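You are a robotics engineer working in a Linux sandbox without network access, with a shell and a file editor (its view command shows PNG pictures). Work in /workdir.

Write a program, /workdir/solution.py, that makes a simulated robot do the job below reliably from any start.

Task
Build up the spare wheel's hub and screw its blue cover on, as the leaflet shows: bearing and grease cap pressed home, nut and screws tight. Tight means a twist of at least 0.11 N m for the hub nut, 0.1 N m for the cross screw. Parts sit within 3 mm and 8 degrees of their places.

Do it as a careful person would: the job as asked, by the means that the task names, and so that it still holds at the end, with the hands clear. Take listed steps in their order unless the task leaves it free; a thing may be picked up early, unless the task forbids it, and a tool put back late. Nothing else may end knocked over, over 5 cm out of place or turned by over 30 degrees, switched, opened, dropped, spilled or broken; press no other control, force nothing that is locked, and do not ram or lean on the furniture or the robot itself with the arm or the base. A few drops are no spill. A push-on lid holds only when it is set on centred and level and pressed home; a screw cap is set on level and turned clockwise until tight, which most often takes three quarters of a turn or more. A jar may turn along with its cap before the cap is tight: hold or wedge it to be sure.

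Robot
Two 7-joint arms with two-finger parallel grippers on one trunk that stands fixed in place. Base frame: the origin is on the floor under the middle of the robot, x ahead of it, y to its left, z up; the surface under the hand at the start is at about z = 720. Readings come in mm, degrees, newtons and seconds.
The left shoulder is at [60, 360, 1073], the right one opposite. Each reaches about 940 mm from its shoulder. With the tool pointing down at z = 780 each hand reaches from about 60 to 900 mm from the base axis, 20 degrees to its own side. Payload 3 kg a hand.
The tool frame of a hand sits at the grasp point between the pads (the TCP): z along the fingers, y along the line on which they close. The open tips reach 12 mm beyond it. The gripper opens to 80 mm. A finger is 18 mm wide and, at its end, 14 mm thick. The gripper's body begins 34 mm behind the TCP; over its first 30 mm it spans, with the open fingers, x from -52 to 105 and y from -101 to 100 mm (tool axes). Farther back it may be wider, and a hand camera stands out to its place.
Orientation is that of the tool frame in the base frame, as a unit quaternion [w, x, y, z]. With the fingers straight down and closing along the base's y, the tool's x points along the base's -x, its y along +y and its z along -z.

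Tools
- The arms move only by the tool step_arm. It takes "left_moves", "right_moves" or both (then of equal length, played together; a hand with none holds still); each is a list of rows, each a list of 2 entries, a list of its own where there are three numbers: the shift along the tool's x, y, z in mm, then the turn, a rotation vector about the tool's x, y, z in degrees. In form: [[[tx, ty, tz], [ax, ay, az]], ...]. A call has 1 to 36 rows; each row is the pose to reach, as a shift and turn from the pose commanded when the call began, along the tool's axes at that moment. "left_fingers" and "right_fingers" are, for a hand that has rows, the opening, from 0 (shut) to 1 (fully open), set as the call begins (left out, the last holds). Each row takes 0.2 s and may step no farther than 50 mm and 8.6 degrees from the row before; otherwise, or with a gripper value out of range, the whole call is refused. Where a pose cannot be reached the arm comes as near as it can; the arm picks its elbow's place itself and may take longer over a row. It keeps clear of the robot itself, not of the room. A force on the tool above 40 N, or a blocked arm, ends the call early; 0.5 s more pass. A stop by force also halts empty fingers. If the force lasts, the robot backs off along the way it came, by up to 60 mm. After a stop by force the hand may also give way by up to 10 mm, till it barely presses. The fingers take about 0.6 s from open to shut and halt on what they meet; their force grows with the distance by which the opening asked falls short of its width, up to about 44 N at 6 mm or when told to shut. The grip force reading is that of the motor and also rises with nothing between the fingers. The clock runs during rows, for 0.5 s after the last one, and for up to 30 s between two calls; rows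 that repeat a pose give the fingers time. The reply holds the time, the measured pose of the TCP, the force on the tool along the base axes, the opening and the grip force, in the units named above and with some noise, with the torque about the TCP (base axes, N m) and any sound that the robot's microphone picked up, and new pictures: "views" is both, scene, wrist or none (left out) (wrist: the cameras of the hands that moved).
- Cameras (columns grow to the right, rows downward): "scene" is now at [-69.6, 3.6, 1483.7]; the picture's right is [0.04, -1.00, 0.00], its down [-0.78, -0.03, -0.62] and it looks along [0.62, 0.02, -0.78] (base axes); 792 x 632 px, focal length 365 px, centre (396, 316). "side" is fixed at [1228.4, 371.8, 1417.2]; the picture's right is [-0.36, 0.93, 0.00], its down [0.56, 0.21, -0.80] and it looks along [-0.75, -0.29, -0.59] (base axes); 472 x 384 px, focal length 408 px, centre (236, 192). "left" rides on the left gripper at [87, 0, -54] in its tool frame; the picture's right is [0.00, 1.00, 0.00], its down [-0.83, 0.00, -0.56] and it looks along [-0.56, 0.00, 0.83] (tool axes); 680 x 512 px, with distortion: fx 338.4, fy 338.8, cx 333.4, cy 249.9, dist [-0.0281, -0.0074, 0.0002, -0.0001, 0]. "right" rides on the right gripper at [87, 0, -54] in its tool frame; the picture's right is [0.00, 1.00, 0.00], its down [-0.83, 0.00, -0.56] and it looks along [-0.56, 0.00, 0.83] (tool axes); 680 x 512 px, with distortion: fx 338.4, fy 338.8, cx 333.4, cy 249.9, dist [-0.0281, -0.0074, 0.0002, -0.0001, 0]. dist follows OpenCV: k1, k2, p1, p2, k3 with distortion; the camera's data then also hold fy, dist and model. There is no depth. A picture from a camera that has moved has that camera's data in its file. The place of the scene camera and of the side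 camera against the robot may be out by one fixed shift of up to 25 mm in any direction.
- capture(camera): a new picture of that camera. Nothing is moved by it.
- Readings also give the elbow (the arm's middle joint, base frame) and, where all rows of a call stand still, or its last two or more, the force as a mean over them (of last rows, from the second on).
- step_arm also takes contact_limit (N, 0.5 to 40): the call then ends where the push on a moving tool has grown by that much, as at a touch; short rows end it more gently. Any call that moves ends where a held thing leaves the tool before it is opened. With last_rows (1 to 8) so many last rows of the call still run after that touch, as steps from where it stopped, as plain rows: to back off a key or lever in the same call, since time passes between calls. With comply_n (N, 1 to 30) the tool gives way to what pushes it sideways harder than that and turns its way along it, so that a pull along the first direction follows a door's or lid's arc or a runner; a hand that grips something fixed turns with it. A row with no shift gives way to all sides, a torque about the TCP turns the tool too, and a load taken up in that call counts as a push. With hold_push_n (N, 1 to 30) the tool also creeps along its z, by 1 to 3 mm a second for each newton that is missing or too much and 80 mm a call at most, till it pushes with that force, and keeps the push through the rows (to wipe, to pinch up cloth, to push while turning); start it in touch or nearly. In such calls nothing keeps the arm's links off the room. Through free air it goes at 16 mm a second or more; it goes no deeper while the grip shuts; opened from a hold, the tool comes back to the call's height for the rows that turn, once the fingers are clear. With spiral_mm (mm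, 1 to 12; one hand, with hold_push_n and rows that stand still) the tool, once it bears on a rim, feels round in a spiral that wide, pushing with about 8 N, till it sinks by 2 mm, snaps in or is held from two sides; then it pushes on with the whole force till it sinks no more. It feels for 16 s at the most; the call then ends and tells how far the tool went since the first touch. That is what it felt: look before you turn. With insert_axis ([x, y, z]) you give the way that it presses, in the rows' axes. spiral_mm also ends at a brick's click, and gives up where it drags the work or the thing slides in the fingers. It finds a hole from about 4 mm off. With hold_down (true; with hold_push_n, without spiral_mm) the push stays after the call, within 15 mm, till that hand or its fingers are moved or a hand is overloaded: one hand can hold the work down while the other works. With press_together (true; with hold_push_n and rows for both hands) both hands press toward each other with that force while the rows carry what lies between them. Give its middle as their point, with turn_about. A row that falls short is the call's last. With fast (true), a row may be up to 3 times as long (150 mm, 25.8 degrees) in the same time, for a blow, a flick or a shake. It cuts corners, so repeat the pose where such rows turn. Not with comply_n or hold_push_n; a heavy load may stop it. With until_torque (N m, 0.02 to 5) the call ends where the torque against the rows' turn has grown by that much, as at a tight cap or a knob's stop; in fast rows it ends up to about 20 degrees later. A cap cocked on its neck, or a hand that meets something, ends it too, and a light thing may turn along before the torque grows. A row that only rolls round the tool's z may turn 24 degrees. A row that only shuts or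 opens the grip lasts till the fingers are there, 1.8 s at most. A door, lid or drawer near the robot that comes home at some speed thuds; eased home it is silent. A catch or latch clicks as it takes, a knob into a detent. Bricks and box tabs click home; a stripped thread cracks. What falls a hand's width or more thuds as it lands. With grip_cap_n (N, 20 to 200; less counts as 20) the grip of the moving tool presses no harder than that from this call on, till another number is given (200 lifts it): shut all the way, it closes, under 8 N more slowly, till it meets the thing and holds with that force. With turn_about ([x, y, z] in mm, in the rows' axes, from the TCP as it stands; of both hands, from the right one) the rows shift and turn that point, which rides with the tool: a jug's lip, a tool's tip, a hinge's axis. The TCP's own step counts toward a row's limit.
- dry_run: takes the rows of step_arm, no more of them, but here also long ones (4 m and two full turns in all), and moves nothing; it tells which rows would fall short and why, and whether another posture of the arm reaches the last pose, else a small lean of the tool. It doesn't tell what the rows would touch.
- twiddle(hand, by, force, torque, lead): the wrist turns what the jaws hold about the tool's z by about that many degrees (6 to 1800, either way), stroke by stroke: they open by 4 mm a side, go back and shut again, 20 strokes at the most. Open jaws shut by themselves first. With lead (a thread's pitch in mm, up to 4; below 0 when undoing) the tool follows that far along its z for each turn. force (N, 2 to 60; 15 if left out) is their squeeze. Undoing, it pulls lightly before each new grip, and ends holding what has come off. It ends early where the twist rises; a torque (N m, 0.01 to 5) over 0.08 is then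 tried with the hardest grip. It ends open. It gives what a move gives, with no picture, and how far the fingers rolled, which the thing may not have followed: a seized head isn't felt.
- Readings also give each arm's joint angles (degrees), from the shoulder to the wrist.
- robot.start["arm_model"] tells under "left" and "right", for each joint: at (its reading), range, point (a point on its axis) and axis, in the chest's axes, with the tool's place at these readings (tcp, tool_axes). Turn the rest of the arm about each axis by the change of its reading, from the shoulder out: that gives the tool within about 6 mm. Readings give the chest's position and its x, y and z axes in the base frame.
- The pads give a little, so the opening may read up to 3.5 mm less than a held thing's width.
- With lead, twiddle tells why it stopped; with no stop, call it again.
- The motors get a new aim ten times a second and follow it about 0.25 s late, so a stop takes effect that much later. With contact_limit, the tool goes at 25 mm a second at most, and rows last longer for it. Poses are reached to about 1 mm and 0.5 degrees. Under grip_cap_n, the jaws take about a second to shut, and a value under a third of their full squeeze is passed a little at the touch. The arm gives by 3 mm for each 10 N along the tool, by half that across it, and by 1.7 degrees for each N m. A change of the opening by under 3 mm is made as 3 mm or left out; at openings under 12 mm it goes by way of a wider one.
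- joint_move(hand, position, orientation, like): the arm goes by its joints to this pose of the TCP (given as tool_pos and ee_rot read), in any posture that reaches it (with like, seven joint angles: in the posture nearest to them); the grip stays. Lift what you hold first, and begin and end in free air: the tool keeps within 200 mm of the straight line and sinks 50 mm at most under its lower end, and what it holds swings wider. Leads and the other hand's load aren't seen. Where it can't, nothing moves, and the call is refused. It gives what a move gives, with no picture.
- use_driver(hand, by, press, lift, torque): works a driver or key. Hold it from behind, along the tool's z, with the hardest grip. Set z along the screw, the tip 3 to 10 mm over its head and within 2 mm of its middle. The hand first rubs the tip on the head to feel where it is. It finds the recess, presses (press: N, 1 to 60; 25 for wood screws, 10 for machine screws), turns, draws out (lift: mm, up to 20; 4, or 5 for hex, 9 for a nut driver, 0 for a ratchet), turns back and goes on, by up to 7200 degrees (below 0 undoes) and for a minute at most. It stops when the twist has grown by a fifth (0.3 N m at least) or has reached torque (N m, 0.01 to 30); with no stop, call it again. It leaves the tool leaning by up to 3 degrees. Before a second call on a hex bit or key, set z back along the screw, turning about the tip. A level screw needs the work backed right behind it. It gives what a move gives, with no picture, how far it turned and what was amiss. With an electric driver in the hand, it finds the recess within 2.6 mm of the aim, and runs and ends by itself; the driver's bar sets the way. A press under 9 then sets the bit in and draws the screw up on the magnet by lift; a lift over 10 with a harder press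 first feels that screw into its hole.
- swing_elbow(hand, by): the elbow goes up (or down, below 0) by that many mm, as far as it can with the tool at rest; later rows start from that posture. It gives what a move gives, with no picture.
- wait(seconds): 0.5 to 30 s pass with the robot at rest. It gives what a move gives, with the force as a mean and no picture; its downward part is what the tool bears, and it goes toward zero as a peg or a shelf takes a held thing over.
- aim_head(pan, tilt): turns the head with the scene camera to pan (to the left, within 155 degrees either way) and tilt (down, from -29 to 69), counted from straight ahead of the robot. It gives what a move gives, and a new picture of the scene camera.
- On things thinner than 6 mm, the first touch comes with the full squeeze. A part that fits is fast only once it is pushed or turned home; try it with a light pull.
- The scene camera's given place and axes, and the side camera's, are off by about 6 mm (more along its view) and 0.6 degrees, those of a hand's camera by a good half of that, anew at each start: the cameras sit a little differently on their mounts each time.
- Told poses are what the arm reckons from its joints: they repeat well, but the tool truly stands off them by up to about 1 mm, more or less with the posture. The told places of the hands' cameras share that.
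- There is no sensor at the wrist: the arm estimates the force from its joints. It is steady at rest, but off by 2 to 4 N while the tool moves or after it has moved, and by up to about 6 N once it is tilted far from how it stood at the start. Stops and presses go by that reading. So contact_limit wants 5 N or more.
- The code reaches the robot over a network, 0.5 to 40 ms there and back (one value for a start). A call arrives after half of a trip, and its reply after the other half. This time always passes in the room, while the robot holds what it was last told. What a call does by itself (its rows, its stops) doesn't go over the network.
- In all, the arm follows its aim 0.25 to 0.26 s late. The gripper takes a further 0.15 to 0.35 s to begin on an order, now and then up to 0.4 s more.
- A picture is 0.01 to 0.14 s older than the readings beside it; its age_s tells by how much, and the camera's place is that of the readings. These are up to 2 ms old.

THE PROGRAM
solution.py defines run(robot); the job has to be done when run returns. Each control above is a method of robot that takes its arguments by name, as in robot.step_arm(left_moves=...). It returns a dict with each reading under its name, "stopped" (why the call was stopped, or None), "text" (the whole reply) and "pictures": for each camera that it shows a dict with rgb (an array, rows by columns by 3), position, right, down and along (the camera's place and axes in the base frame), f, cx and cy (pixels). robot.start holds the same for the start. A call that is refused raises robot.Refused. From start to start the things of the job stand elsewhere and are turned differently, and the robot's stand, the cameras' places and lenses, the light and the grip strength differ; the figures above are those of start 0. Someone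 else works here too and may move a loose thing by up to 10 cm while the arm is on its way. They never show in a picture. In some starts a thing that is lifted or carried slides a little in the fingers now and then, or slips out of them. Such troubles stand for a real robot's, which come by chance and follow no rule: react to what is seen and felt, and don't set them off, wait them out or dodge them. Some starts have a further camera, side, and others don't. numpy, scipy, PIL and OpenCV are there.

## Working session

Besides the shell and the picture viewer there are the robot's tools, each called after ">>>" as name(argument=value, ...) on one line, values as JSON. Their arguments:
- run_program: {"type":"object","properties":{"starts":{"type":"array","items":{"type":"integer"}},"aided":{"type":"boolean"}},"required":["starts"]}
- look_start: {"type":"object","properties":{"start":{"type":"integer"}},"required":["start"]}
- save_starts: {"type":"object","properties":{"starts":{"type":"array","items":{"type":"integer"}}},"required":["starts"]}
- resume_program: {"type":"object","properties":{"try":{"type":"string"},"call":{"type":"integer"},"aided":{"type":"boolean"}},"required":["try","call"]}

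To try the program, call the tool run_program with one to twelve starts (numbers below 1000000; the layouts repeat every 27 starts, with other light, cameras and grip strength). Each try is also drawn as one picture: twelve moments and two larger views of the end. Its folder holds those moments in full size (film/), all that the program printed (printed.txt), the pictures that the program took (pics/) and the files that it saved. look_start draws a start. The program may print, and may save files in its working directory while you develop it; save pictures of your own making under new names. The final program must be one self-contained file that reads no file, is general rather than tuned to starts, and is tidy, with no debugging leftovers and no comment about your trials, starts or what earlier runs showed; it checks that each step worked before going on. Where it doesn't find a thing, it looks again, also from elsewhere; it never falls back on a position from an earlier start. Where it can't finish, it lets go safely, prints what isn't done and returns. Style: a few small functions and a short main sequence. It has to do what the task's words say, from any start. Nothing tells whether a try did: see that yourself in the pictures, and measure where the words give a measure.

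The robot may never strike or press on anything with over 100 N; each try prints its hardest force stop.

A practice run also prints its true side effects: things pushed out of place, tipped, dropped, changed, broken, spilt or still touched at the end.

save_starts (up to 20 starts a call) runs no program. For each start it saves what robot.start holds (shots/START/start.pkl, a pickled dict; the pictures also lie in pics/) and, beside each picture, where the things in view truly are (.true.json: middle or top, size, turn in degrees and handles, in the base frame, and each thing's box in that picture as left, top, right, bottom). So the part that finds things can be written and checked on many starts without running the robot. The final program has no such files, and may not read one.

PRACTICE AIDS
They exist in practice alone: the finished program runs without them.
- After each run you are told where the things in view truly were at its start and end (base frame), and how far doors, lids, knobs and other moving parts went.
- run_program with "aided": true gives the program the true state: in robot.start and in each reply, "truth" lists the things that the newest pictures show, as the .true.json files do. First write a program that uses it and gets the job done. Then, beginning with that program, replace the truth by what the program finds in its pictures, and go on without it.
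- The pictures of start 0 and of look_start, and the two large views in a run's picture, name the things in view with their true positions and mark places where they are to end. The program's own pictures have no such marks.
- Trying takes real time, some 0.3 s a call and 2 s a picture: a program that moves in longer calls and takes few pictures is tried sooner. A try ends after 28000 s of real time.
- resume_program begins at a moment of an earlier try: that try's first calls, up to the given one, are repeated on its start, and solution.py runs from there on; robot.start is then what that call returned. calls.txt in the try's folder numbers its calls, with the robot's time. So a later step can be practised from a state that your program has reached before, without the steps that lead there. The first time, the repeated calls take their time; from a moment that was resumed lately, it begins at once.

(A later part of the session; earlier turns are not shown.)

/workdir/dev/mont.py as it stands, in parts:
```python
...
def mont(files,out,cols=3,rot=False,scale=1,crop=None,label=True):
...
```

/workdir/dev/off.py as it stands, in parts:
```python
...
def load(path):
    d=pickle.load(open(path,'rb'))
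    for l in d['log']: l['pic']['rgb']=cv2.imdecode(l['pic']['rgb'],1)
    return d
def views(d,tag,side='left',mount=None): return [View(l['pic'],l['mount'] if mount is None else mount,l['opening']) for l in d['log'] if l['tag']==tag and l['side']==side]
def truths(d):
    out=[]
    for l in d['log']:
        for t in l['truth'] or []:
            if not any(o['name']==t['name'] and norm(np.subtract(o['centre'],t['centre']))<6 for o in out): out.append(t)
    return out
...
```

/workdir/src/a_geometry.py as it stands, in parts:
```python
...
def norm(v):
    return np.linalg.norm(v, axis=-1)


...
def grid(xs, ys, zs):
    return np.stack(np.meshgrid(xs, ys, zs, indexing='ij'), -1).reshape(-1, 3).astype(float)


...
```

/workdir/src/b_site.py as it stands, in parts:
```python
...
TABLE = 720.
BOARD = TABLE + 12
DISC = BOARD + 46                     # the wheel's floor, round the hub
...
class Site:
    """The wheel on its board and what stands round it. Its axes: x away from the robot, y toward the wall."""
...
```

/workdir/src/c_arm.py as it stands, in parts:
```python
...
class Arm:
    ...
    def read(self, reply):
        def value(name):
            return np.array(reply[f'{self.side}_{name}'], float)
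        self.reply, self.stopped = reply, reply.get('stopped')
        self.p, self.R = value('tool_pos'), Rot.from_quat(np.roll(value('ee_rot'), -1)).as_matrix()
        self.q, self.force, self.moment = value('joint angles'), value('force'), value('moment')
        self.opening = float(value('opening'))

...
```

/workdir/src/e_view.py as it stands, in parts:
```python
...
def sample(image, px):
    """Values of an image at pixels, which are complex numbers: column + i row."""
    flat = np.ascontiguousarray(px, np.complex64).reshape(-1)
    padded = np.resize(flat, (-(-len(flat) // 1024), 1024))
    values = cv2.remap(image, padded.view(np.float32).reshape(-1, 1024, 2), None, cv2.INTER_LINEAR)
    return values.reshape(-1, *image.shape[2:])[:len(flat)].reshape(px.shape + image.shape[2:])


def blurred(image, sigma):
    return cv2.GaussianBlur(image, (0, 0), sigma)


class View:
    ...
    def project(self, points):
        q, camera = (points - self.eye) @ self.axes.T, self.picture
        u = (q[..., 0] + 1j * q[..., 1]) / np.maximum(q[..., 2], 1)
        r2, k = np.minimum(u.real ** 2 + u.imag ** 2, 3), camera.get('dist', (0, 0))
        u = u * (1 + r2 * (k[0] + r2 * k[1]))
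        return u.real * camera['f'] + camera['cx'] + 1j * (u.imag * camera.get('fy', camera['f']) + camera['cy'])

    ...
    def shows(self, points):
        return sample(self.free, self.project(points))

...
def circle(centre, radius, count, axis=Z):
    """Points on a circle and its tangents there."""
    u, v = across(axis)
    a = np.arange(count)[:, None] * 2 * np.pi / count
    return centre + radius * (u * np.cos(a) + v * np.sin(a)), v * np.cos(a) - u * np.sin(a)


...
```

```bash
cd /workdir; cat dev/mont.py; cat > dev/v1.py <<'E'
exec(open('/workdir/dev/off.py').read())
paths=sorted(glob.glob('runs/03[56]_start*/data.pkl'))
rows=[]
for path in paths:
    d=load(path); V=views(d,'parts'); T=truths(d); o=d['left'][0]
    print(path,len(V),len(T))
    if path==paths[0]:
        for t in T: print(t)
E
python dev/v1.py
```

```text
import sys,cv2,numpy as np
def mont(files,out,cols=3,rot=False,scale=1,crop=None,label=True):
    ims=[]
    for f in files:
        im=cv2.imread(f) if isinstance(f,str) else f
        if crop: im=im[crop[1]:crop[3],crop[0]:crop[2]]
        if rot: im=im[::-1,::-1]
        im=cv2.resize(np.ascontiguousarray(im),None,fx=scale,fy=scale,interpolation=cv2.INTER_CUBIC if scale>1 else cv2.INTER_AREA)
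        if label and isinstance(f,str): cv2.putText(im,f.split('/')[-1][:-4],(3,14),0,.5,(0,255,255),1)
        ims.append(im)
    h=max(i.shape[0] for i in ims); w=max(i.shape[1] for i in ims)
    rows=(len(ims)+cols-1)//cols
    W=np.zeros((rows*h,cols*w,3),np.uint8)
    for k,im in enumerate(ims): W[k//cols*h:k//cols*h+im.shape[0],k%cols*w:k%cols*w+im.shape[1]]=im
    cv2.imwrite(out,W)
runs/035_start0/data.pkl 7 19
{'name': 'spacer', 'centre': [676.0, 323.0, 730.0], 'size': [20.0, 20.0, 10.0], 'yaw': -28.0, 'tilt': 45, 'foot_top_z': [718.0, 743.0]}
{'name': 'dust seal', 'centre': [672.0, 513.0, 732.0], 'size': [34.0, 34.0, 7.0], 'yaw': 8.0, 'tilt': 37, 'foot_top_z': [718.0, 746.0]}
{'name': 'axle washer', 'centre': [562.0, 345.0, 743.0], 'size': [24.0, 24.0, 2.0], 'yaw': -90.0, 'tilt': 0, 'foot_top_z': [742.0, 744.0]}
{'name': 'rubber bush', 'centre': [559.0, 419.0, 737.0], 'size': [16.0, 16.0, 10.0], 'yaw': -46.0, 'tilt': 0, 'foot_top_z': [732.0, 742.0]}
{'name': 'rubber bush', 'centre': [521.0, 426.0, 737.0], 'size': [16.0, 16.0, 10.0], 'yaw': -29.0, 'tilt': 0, 'foot_top_z': [732.0, 742.0]}
{'name': 'rubber bush', 'centre': [487.0, 386.0, 737.0], 'size': [16.0, 16.0, 10.0], 'yaw': -90.0, 'tilt': 0, 'foot_top_z': [732.0, 742.0]}
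{'name': 'rubber bush', 'centre': [623.0, 382.0, 737.0], 'size': [16.0, 16.0, 10.0], 'yaw': 146.0, 'tilt': 0, 'foot_top_z': [732.0, 742.0]}
{'name': 'blue cover', 'centre': [452.0, -300.0, 772.0], 'size': [264.0, 264.0, 31.0], 'yaw': -90.0, 'tilt': 0, 'foot_top_z': [756.0, 787.0]}
{'name': 'ball bearing', 'centre': [721.0, 325.0, 725.0], 'size': [32.0, 32.0, 10.0], 'yaw': 6.0, 'tilt': 0, 'foot_top_z': [720.0, 730.0]}
{'name': 'hub nut', 'centre': [603.0, 328.0, 737.0], 'size': [19.0, 22.0, 10.0], 'yaw': 59.0, 'tilt': 0, 'foot_top_z': [732.0, 742.0]}
{'name': 'grease cap', 'centre': [562.0, 509.0, 751.0], 'size': [51.0, 51.0, 39.0], 'yaw': -149.0, 'tilt': 0, 'foot_top_z': [732.0, 771.0]}
{'name': 'cross screw', 'centre': [510.0, 536.0, 724.0], 'size': [11.0, 11.0, 22.0], 'yaw': 71.0, 'tilt': 81, 'foot_top_z': [716.0, 732.0]}
{'name': 'cross screw', 'centre': [662.0, 472.0, 734.0], 'size': [11.0, 11.0, 22.0], 'yaw': 106.0, 'tilt': 90, 'foot_top_z': [727.0, 741.0]}
{'name': 'cross screw', 'centre': [404.0, 402.0, 736.0], 'size': [11.0, 11.0, 22.0], 'yaw': -45.0, 'tilt': 80, 'foot_top_z': [728.0, 744.0]}
{'name': 'cross screw', 'centre': [432.0, 339.0, 743.0], 'size': [11.0, 11.0, 22.0], 'yaw': -90.0, 'tilt': 0, 'foot_top_z': [732.0, 754.0]}
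{'name': 'spare wheel', 'centre': [437.0, 65.0, 779.0], 'size': [434.0, 434.0, 94.0], 'yaw': -90.0, 'tilt': 0, 'foot_top_z': [732.0, 826.0]}
{'name': 'cross screwdriver', 'centre': [337.0, 390.0, 747.0], 'size': [204.0, 34.0, 31.0], 'yaw': 90.0, 'tilt': 0, 'foot_top_z': [732.0, 763.0], 'handles': [[337.0, 334.0, 747.0]]}
{'name': 'wheel board', 'centre': [432.0, 45.0, 738.0], 'size': [960.0, 470.0, 36.0], 'yaw': -90.0, 'tilt': 0, 'foot_top_z': [720.0, 756.0]}
{'name': 'leaflet', 'centre': [785.0, 15.0, 853.0], 'size': [420.0, 193.0, 265.0], 'yaw': -92.0, 'tilt': 0, 'foot_top_z': [720.0, 985.0]}
runs/035_start22/data.pkl 6 19
runs/036_start1/data.pkl 7 19
runs/036_start14/data.pkl 6 19
runs/036_start17/data.pkl 7 19
runs/036_start18/data.pkl 7 20
runs/036_start19/data.pkl 7 20
runs/036_start20/data.pkl 6 18
runs/036_start21/data.pkl 7 20
runs/036_start23/data.pkl 7 20
runs/036_start3/data.pkl 7 20
runs/036_start4/data.pkl 6 19
runs/036_start6/data.pkl 7 19
runs/036_start8/data.pkl 7 19
```

```bash
cd /workdir; cat > dev/v2.py <<'E'
exec(open('/workdir/dev/off.py').read())
paths=sorted(glob.glob('runs/03[56]_start*/data.pkl'))
names={'ball bearing':26,'spacer':20,'dust seal':26,'axle washer':20,'hub nut':20,'grease cap':45,'rubber bush':18,'cross screw':18}
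ims=[]
for path in paths:
    d=load(path); V=views(d,'parts'); T=truths(d)
    row=[]
    for n,r in names.items():
        ts=sorted([t for t in T if t['name']==n],key=lambda t:-t['tilt'])[:(2 if n=='rubber bush' else 3 if n=='cross screw' else 1)]
        while len(ts)<(2 if n=='rubber bush' else 3 if n=='cross screw' else 1): ts.append(None)
        for t in ts:
            if t is None: ims.append(np.zeros((110,110,3),np.uint8)); continue
            c=np.array(t['centre']); 
            ok=[v for v in V if v.shows(c+grid((-r,r),(-r,r),(0,))*.6).min()>.9]
            if not ok: ims.append(np.zeros((110,110,3),np.uint8)); continue
            v=min(ok,key=lambda v:norm(v.eye-c)); px=v.project(c); s=r*338/((c-v.eye)@v.axes[2])
            M=np.array([[55/s,0,55-px.real*55/s],[0,55/s,55-px.imag*55/s]])
            ims.append(cv2.warpAffine(v.picture['rgb'][:,:,::-1],M,(110,110),flags=cv2.INTER_CUBIC))
mont(ims,'v/parts.png',cols=11)
E
python dev/v2.py
```

```text
(no output)
```

View /workdir/v/parts.png

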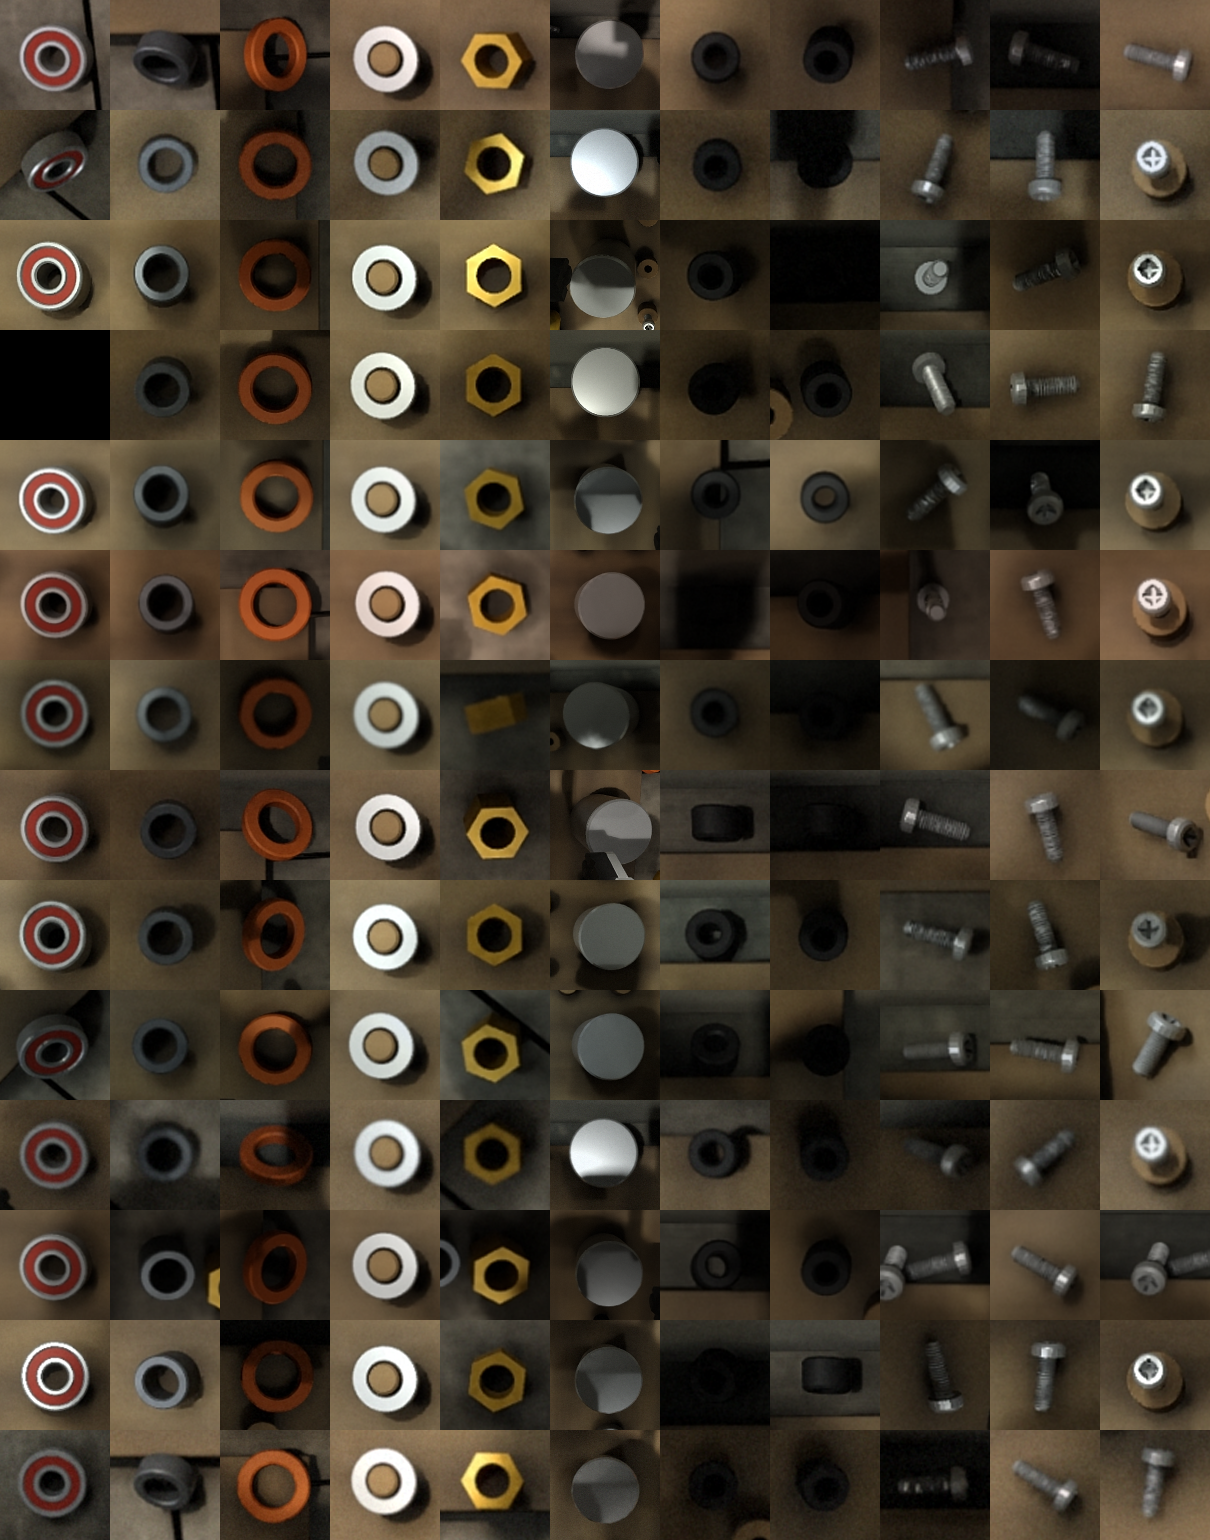

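```bash
cd /workdir; cat > dev/v3.py <<'E'
exec(open('/workdir/dev/off.py').read())
np.set_printoptions(precision=2)
paths=sorted(glob.glob('runs/03[56]_start*/data.pkl'))
rad={'ball bearing':(11,5),'spacer':(8.3,5),'dust seal':(14,3.5),'axle washer':(9.5,1),'hub nut':(8,5),'grease cap':(15,19.5),'rubber bush':(5.8,5),'cross screw':(0.5,0)}
S={n:[] for n in list(rad)+['wood','table']}
for path in paths:
    d=load(path); V=views(d,'parts'); T=truths(d); site=Site(d['left'][0]+DISC*Z)
    for v in V:
        P=site.origin+grid(np.arange(-60,225,5),np.arange(240,455,5),(BOARD,)); P=P[v.shows(P)>.99]
        L=sample(v.log,v.project(P)); w=np.median(L,0); wc=np.median(L-L[:,1:2],0)
        S['wood'].append([wc[0],-wc[2],w[1]])
        P=site.origin+grid(np.arange(250,320,5),np.arange(240,455,5),(TABLE,)); P=P[v.shows(P)>.99]
        if len(P)>50:
            L=sample(v.log,v.project(P)); c=np.median(L-L[:,1:2],0); S['table'].append([c[0]-wc[0],wc[2]-c[2],np.median(L[:,1])-w[1]])
        for t in T:
            if t['name'] in rad and (t['tilt']<3)!=(t['name']=='cross screw'):
                r,h=rad[t['name']]; P=circle(np.array(t['centre'])+h*Z,r,20)[0]
                if v.shows(P).min()<.99: continue
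                L=sample(v.log,v.project(P)); c=np.median(L-L[:,1:2],0)
                S[t['name']].append([c[0]-wc[0],wc[2]-c[2],np.median(L[:,1])-w[1]])
for n,s in S.items():
    s=np.array(s); print('%-14s'%n,len(s),*[np.percentile(s[:,i],[2,15,50,85,98]) for i in range(3)])
E
python dev/v3.py
```

```text
ball bearing   23 [0.13 0.25 0.59 0.7  0.8 ] [-0.22 -0.2  -0.15 -0.11 -0.09] [-0.55 -0.46 -0.22 -0.01  0.28]
spacer         37 [-0.21 -0.2  -0.19 -0.17 -0.14] [-0.31 -0.29 -0.27 -0.25 -0.22] [-0.44 -0.3   0.06  0.37  0.56]
dust seal      29 [0.39 0.45 0.5  0.53 0.54] [0.26 0.31 0.37 0.45 0.47] [-0.79 -0.5  -0.2   0.35  0.47]
axle washer    17 [-0.2  -0.18 -0.17 -0.16 -0.14] [-0.3  -0.28 -0.26 -0.25 -0.24] [0.82 1.04 1.16 1.26 1.3 ]
hub nut        38 [0.   0.02 0.08 0.1  0.13] [0.36 0.42 0.58 0.72 0.75] [-0.19  0.09  0.52  0.92  1.1 ]
grease cap     29 [-0.2  -0.18 -0.17 -0.16 -0.15] [-0.3  -0.26 -0.24 -0.22 -0.21] [0.01 0.14 0.25 0.91 1.2 ]
rubber bush    144 [-0.18 -0.16 -0.14 -0.13 -0.09] [-0.29 -0.27 -0.24 -0.22 -0.19] [-1.48 -1.   -0.7  -0.37 -0.05]
cross screw    123 [-0.2  -0.18 -0.17 -0.13 -0.11] [-0.3  -0.27 -0.25 -0.21 -0.17] [-0.8  -0.43  0.12  0.47  0.78]
wood           94 [0.11 0.12 0.15 0.2  0.27] [0.25 0.26 0.28 0.32 0.36] [4.01 4.13 4.25 4.39 4.51]
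table          52 [-0.14 -0.12 -0.11 -0.1  -0.05] [-0.19 -0.16 -0.14 -0.13 -0.1 ] [-0.46 -0.34 -0.16  0.3   0.48]
```

```bash
cd /workdir; cat > dev/v4.py <<'E'
exec(open('/workdir/dev/off.py').read())
ims=[]
for k in (18,1,19,23):
    d=load(f'runs/036_start{k}/data.pkl'); V=views(d,'parts'); site=Site(d['left'][0]+DISC*Z)
    xs,ys=np.arange(-130,340),np.arange(490,215,-1)
    P=grid(xs,ys,(0,)); P[:,2]=np.where((P[:,0]<230)&(P[:,1]<460),BOARD,TABLE)+5
    P=(site.origin+P).reshape(len(xs),len(ys),3).swapaxes(0,1)
    tot=0;W=0
    for v in V:
        px=v.project(P); w=sample(v.free,px)*(200/norm(P-v.eye))**4*((v.eye-P)[...,2]/norm(P-v.eye))**4
        tot=tot+sample(v.picture['rgb'].astype(np.float32),px)*w[...,None]; W=W+w
    m=tot/(W[...,None]+1e-6)
    ims.append((np.sqrt(m/180).clip(0,1)*255).astype(np.uint8)[:,:,::-1])
    c=(m[...,0]-m[...,2])/(m[...,0]+m[...,2]+2); c=blurred(c.astype(np.float32),.8); cw=np.median(c[40:240,80:350])
    ims.append(cv2.cvtColor(((cw-c)*600+60).clip(0,255).astype(np.uint8),cv2.COLOR_GRAY2BGR))
mont(ims,'v/ortho.png',cols=2,scale=1.4)
E
python dev/v4.py
```

```text
(no output)
```

View /workdir/v/ortho.png

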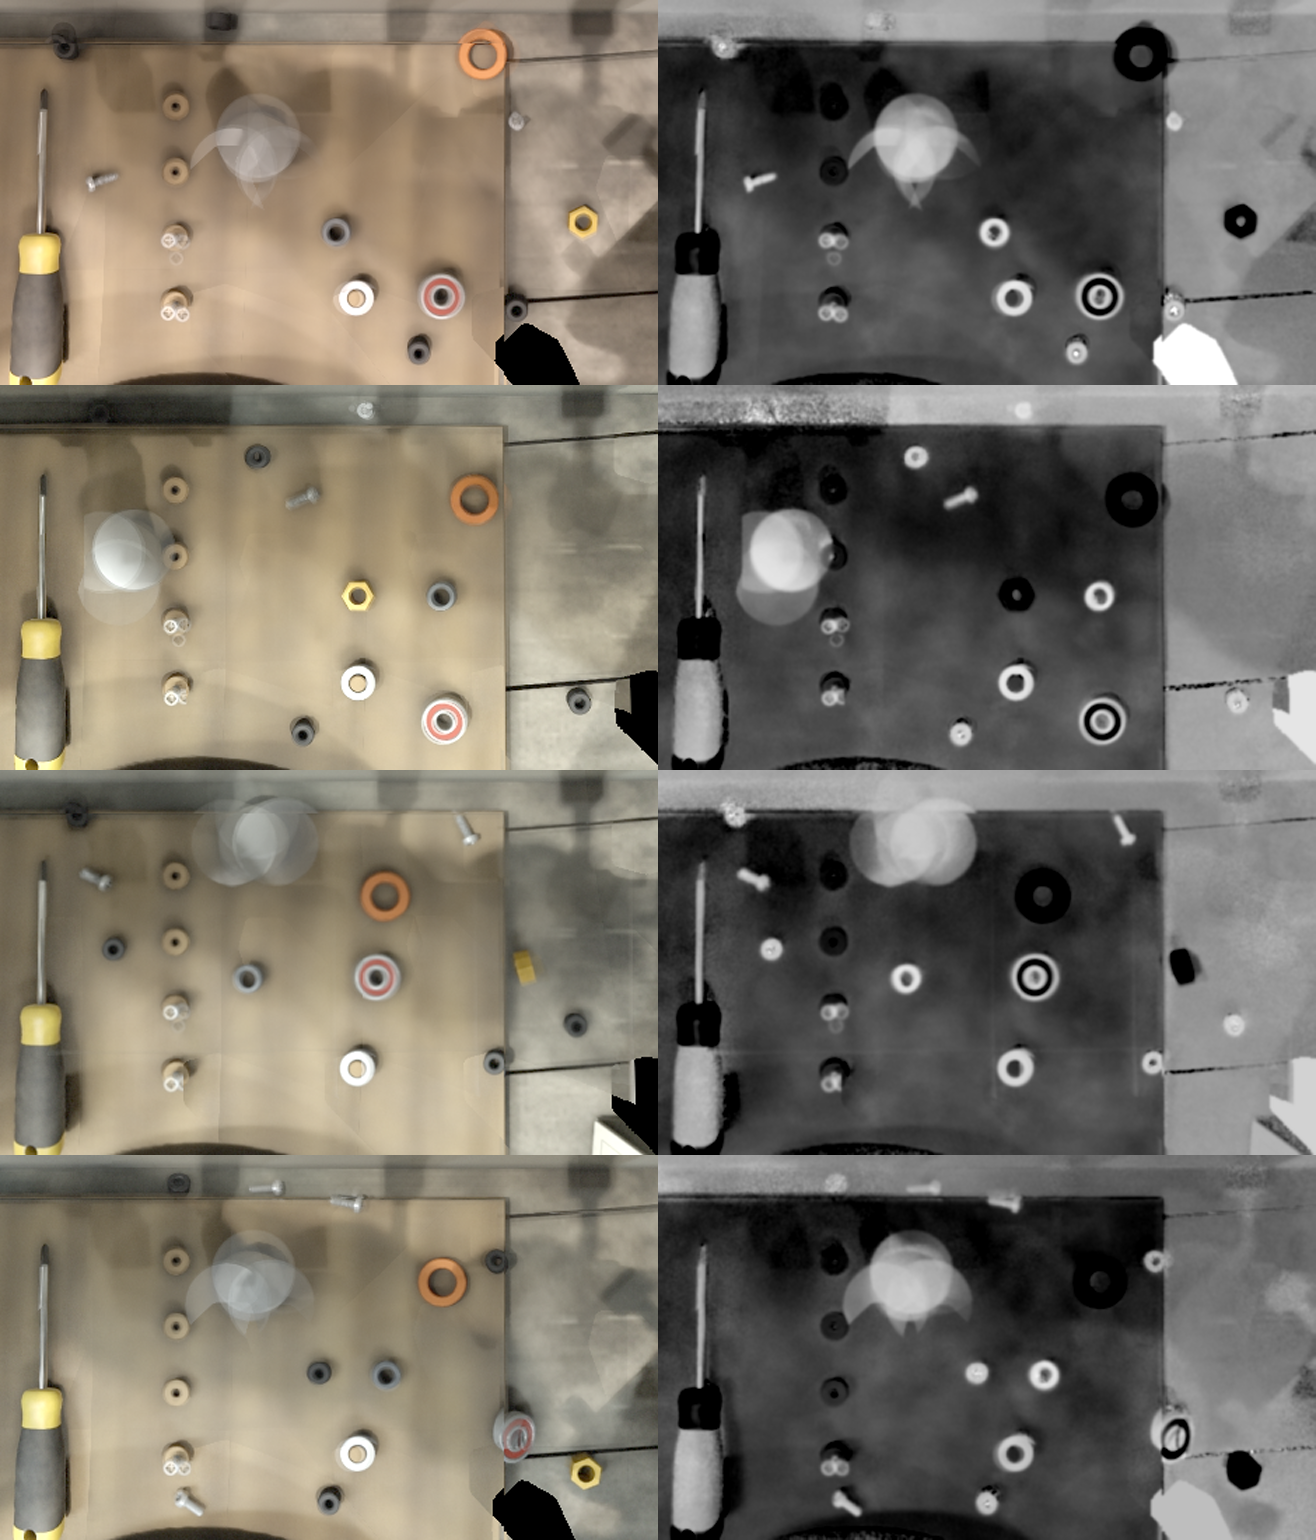

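```bash
cd /workdir; cat > dev/v5.py <<'E'
import json,glob,numpy as np
seen=set()
for k in range(27):
    T={}
    for f in glob.glob(f'shots/{k}/pics/*.true.json')+glob.glob(f'shots/{k}/*.true.json'):
        j=json.load(open(f)); j=j if isinstance(j,list) else j['things']
        for t in j: T[(t['name'],tuple(t['centre']))]=t
    w=[t for t in T.values() if t['name']=='spare wheel'][0]['centre']
    out=[]
    for t in T.values():
        x,y,z=t['centre'][0]-w[0],t['centre'][1]-w[1],t['centre'][2]
        n=t['name']
        if n in('grease cap',) or (n in('ball bearing','spacer','dust seal','hub nut','rubber bush','axle washer') and (t['tilt']>5 or y>440)) or (n=='cross screw' and t['tilt']>5): out.append('%s(%d,%d,%d|%d)'%(n.split()[-1][:4],x,y,z-700,t['tilt']))
    print(k,w[:2],' '.join(sorted(out)))
E
python dev/v5.py
```

```text
0 [437.0, 65.0] cap(125,444,51|0) scre(-33,337,36|80) scre(225,407,34|90) scre(73,471,24|81) seal(235,448,32|37) spac(239,258,30|45)
1 [437.0, 65.0] bush(-58,469,25|0) cap(-40,368,51|0) scre(131,472,31|180) scre(86,408,36|80)
2 [537.0, 65.0] bear(239,286,32|31) bush(225,468,25|0) bush(4,452,37|0) cap(141,446,51|0) scre(79,423,36|80) scre(93,372,36|80)
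3 [487.0, 115.0] bush(190,453,37|0) cap(106,450,51|0) scre(-54,357,36|80) scre(-86,451,36|80) seal(10,465,32|37)
4 [537.0, 65.0] bush(137,468,25|180) cap(128,399,51|0) scre(-12,464,30|38) scre(-54,338,36|80) scre(2,466,24|81) seal(236,395,32|35) spac(255,334,25|180)
5 [537.0, 165.0] bush(171,452,37|0) cap(-6,456,51|0) scre(-54,347,36|80) scre(235,389,31|125) spac(238,309,30|51)
6 [437.0, 65.0] bush(191,473,28|90) bush(264,269,28|90) bush(55,476,28|149) cap(117,410,51|0) scre(-62,391,36|80) scre(33,382,36|80) seal(2,445,35|0)
7 [437.0, 215.0] cap(152,439,51|0) scre(-43,374,36|80) scre(-43,404,36|80)
8 [437.0, 65.0] cap(117,410,51|0) scre(-12,468,24|80) scre(-63,338,36|80) scre(47,358,36|80) seal(213,445,35|0) spac(239,273,30|45)Traceback (most recent call last):
  File "/workdir/dev/v5.py", line 8, in <module>
    w=[t for t in T.values() if t['name']=='spare wheel'][0]['centre']
      ~~~~~~~~~~~~~~~~~~~~~~~~~~~~~~~~~~~~~~~~~~~~~~~~~~~^^^
IndexError: list index out of range
```

```bash
cd /workdir; sed -i "s/    w=\[t for t in T.values() if t\['name'\]=='spare wheel'\]\[0\]\['centre'\]/    w=[t['centre'] for t in T.values() if t['name']=='spare wheel']+[np.add(t['centre'],(-125,-280,0)).tolist() for t in T.values() if t['name']=='axle washer']; w=w[0]/" dev/v5.py; python dev/v5.py | tail -18
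```

```text
9 [437.0, 115.0] bush(181,449,37|0) cap(117,410,51|0) scre(-43,343,36|80) scre(-50,411,36|80) scre(58,473,24|80)
10 [437.0, 165.0] bush(174,451,37|0) cap(117,410,51|0) scre(-13,439,36|80) scre(-47,349,36|80)
11 [487.0, 115.0] bush(47,453,37|0) cap(-6,456,51|0) scre(-31,364,36|80) seal(201,441,35|0)
12 [537.0, 115.0] bush(238,463,25|0) cap(139,438,51|0) scre(66,409,36|80) scre(99,355,36|80) seal(-8,454,35|0)
13 [537.0, 65.0] bush(-35,454,37|0) cap(110,440,51|0) scre(-45,341,36|80) scre(-56,378,36|80) scre(13,456,36|77)
14 [537.0, 65.0] cap(111,458,51|0) scre(-38,348,36|80) scre(-7,466,30|123) scre(37,344,36|80)
15 [437.0, 115.0] bush(-23,459,37|0) cap(131,445,51|0) scre(-32,374,36|80) scre(-41,342,36|80) scre(58,366,36|80)
16 [537.0, 115.0] cap(216,457,50|12) scre(-61,371,36|80) scre(0,243,36|80) scre(144,428,36|80) seal(34,444,35|0)
17 [437.0, 65.0] cap(117,410,51|0) scre(-35,428,36|80) scre(9,465,30|38)
18 [487.0, 115.0] bush(-83,456,37|0) bush(27,474,28|90) cap(52,385,51|0) scre(-58,362,36|80) scre(238,404,31|180) seal(214,451,35|0)
19 [437.0, 115.0] bush(-74,458,37|0) cap(51,439,51|0) nut(244,350,30|90) scre(-63,414,36|80) scre(202,448,36|80)
20 [537.0, 65.0] bush(-52,469,28|90) bush(187,470,28|90) cap(188,403,51|0) scre(-19,468,24|80) scre(-58,355,36|80) scre(0,247,36|80) seal(235,463,30|27)
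21 [437.0, 165.0] bush(66,469,26|11) cap(152,395,51|0) scre(-24,440,36|80) scre(244,356,24|81) seal(236,402,32|35)
22 [587.0, 65.0] bear(238,292,33|34) bush(161,458,37|0) cap(106,451,51|0) scre(22,361,36|80) scre(8,458,35|73)
23 [487.0, 115.0] bear(237,293,33|38) bush(-3,469,28|26) cap(48,397,51|0) scre(117,457,36|80) scre(5,239,36|80) scre(59,467,24|80)
24 [487.0, 115.0] bush(-38,458,37|0) cap(104,402,51|0) scre(166,372,36|80) scre(92,475,24|81) seal(213,449,35|0)
25 [487.0, 65.0] cap(115,459,51|0) scre(-28,376,36|80) scre(-35,338,36|80) scre(18,420,36|80)
26 [437.0, 115.0] cap(117,410,51|0) scre(-37,365,36|80) scre(-47,336,36|80) scre(43,409,36|80) seal(185,447,35|0)
```

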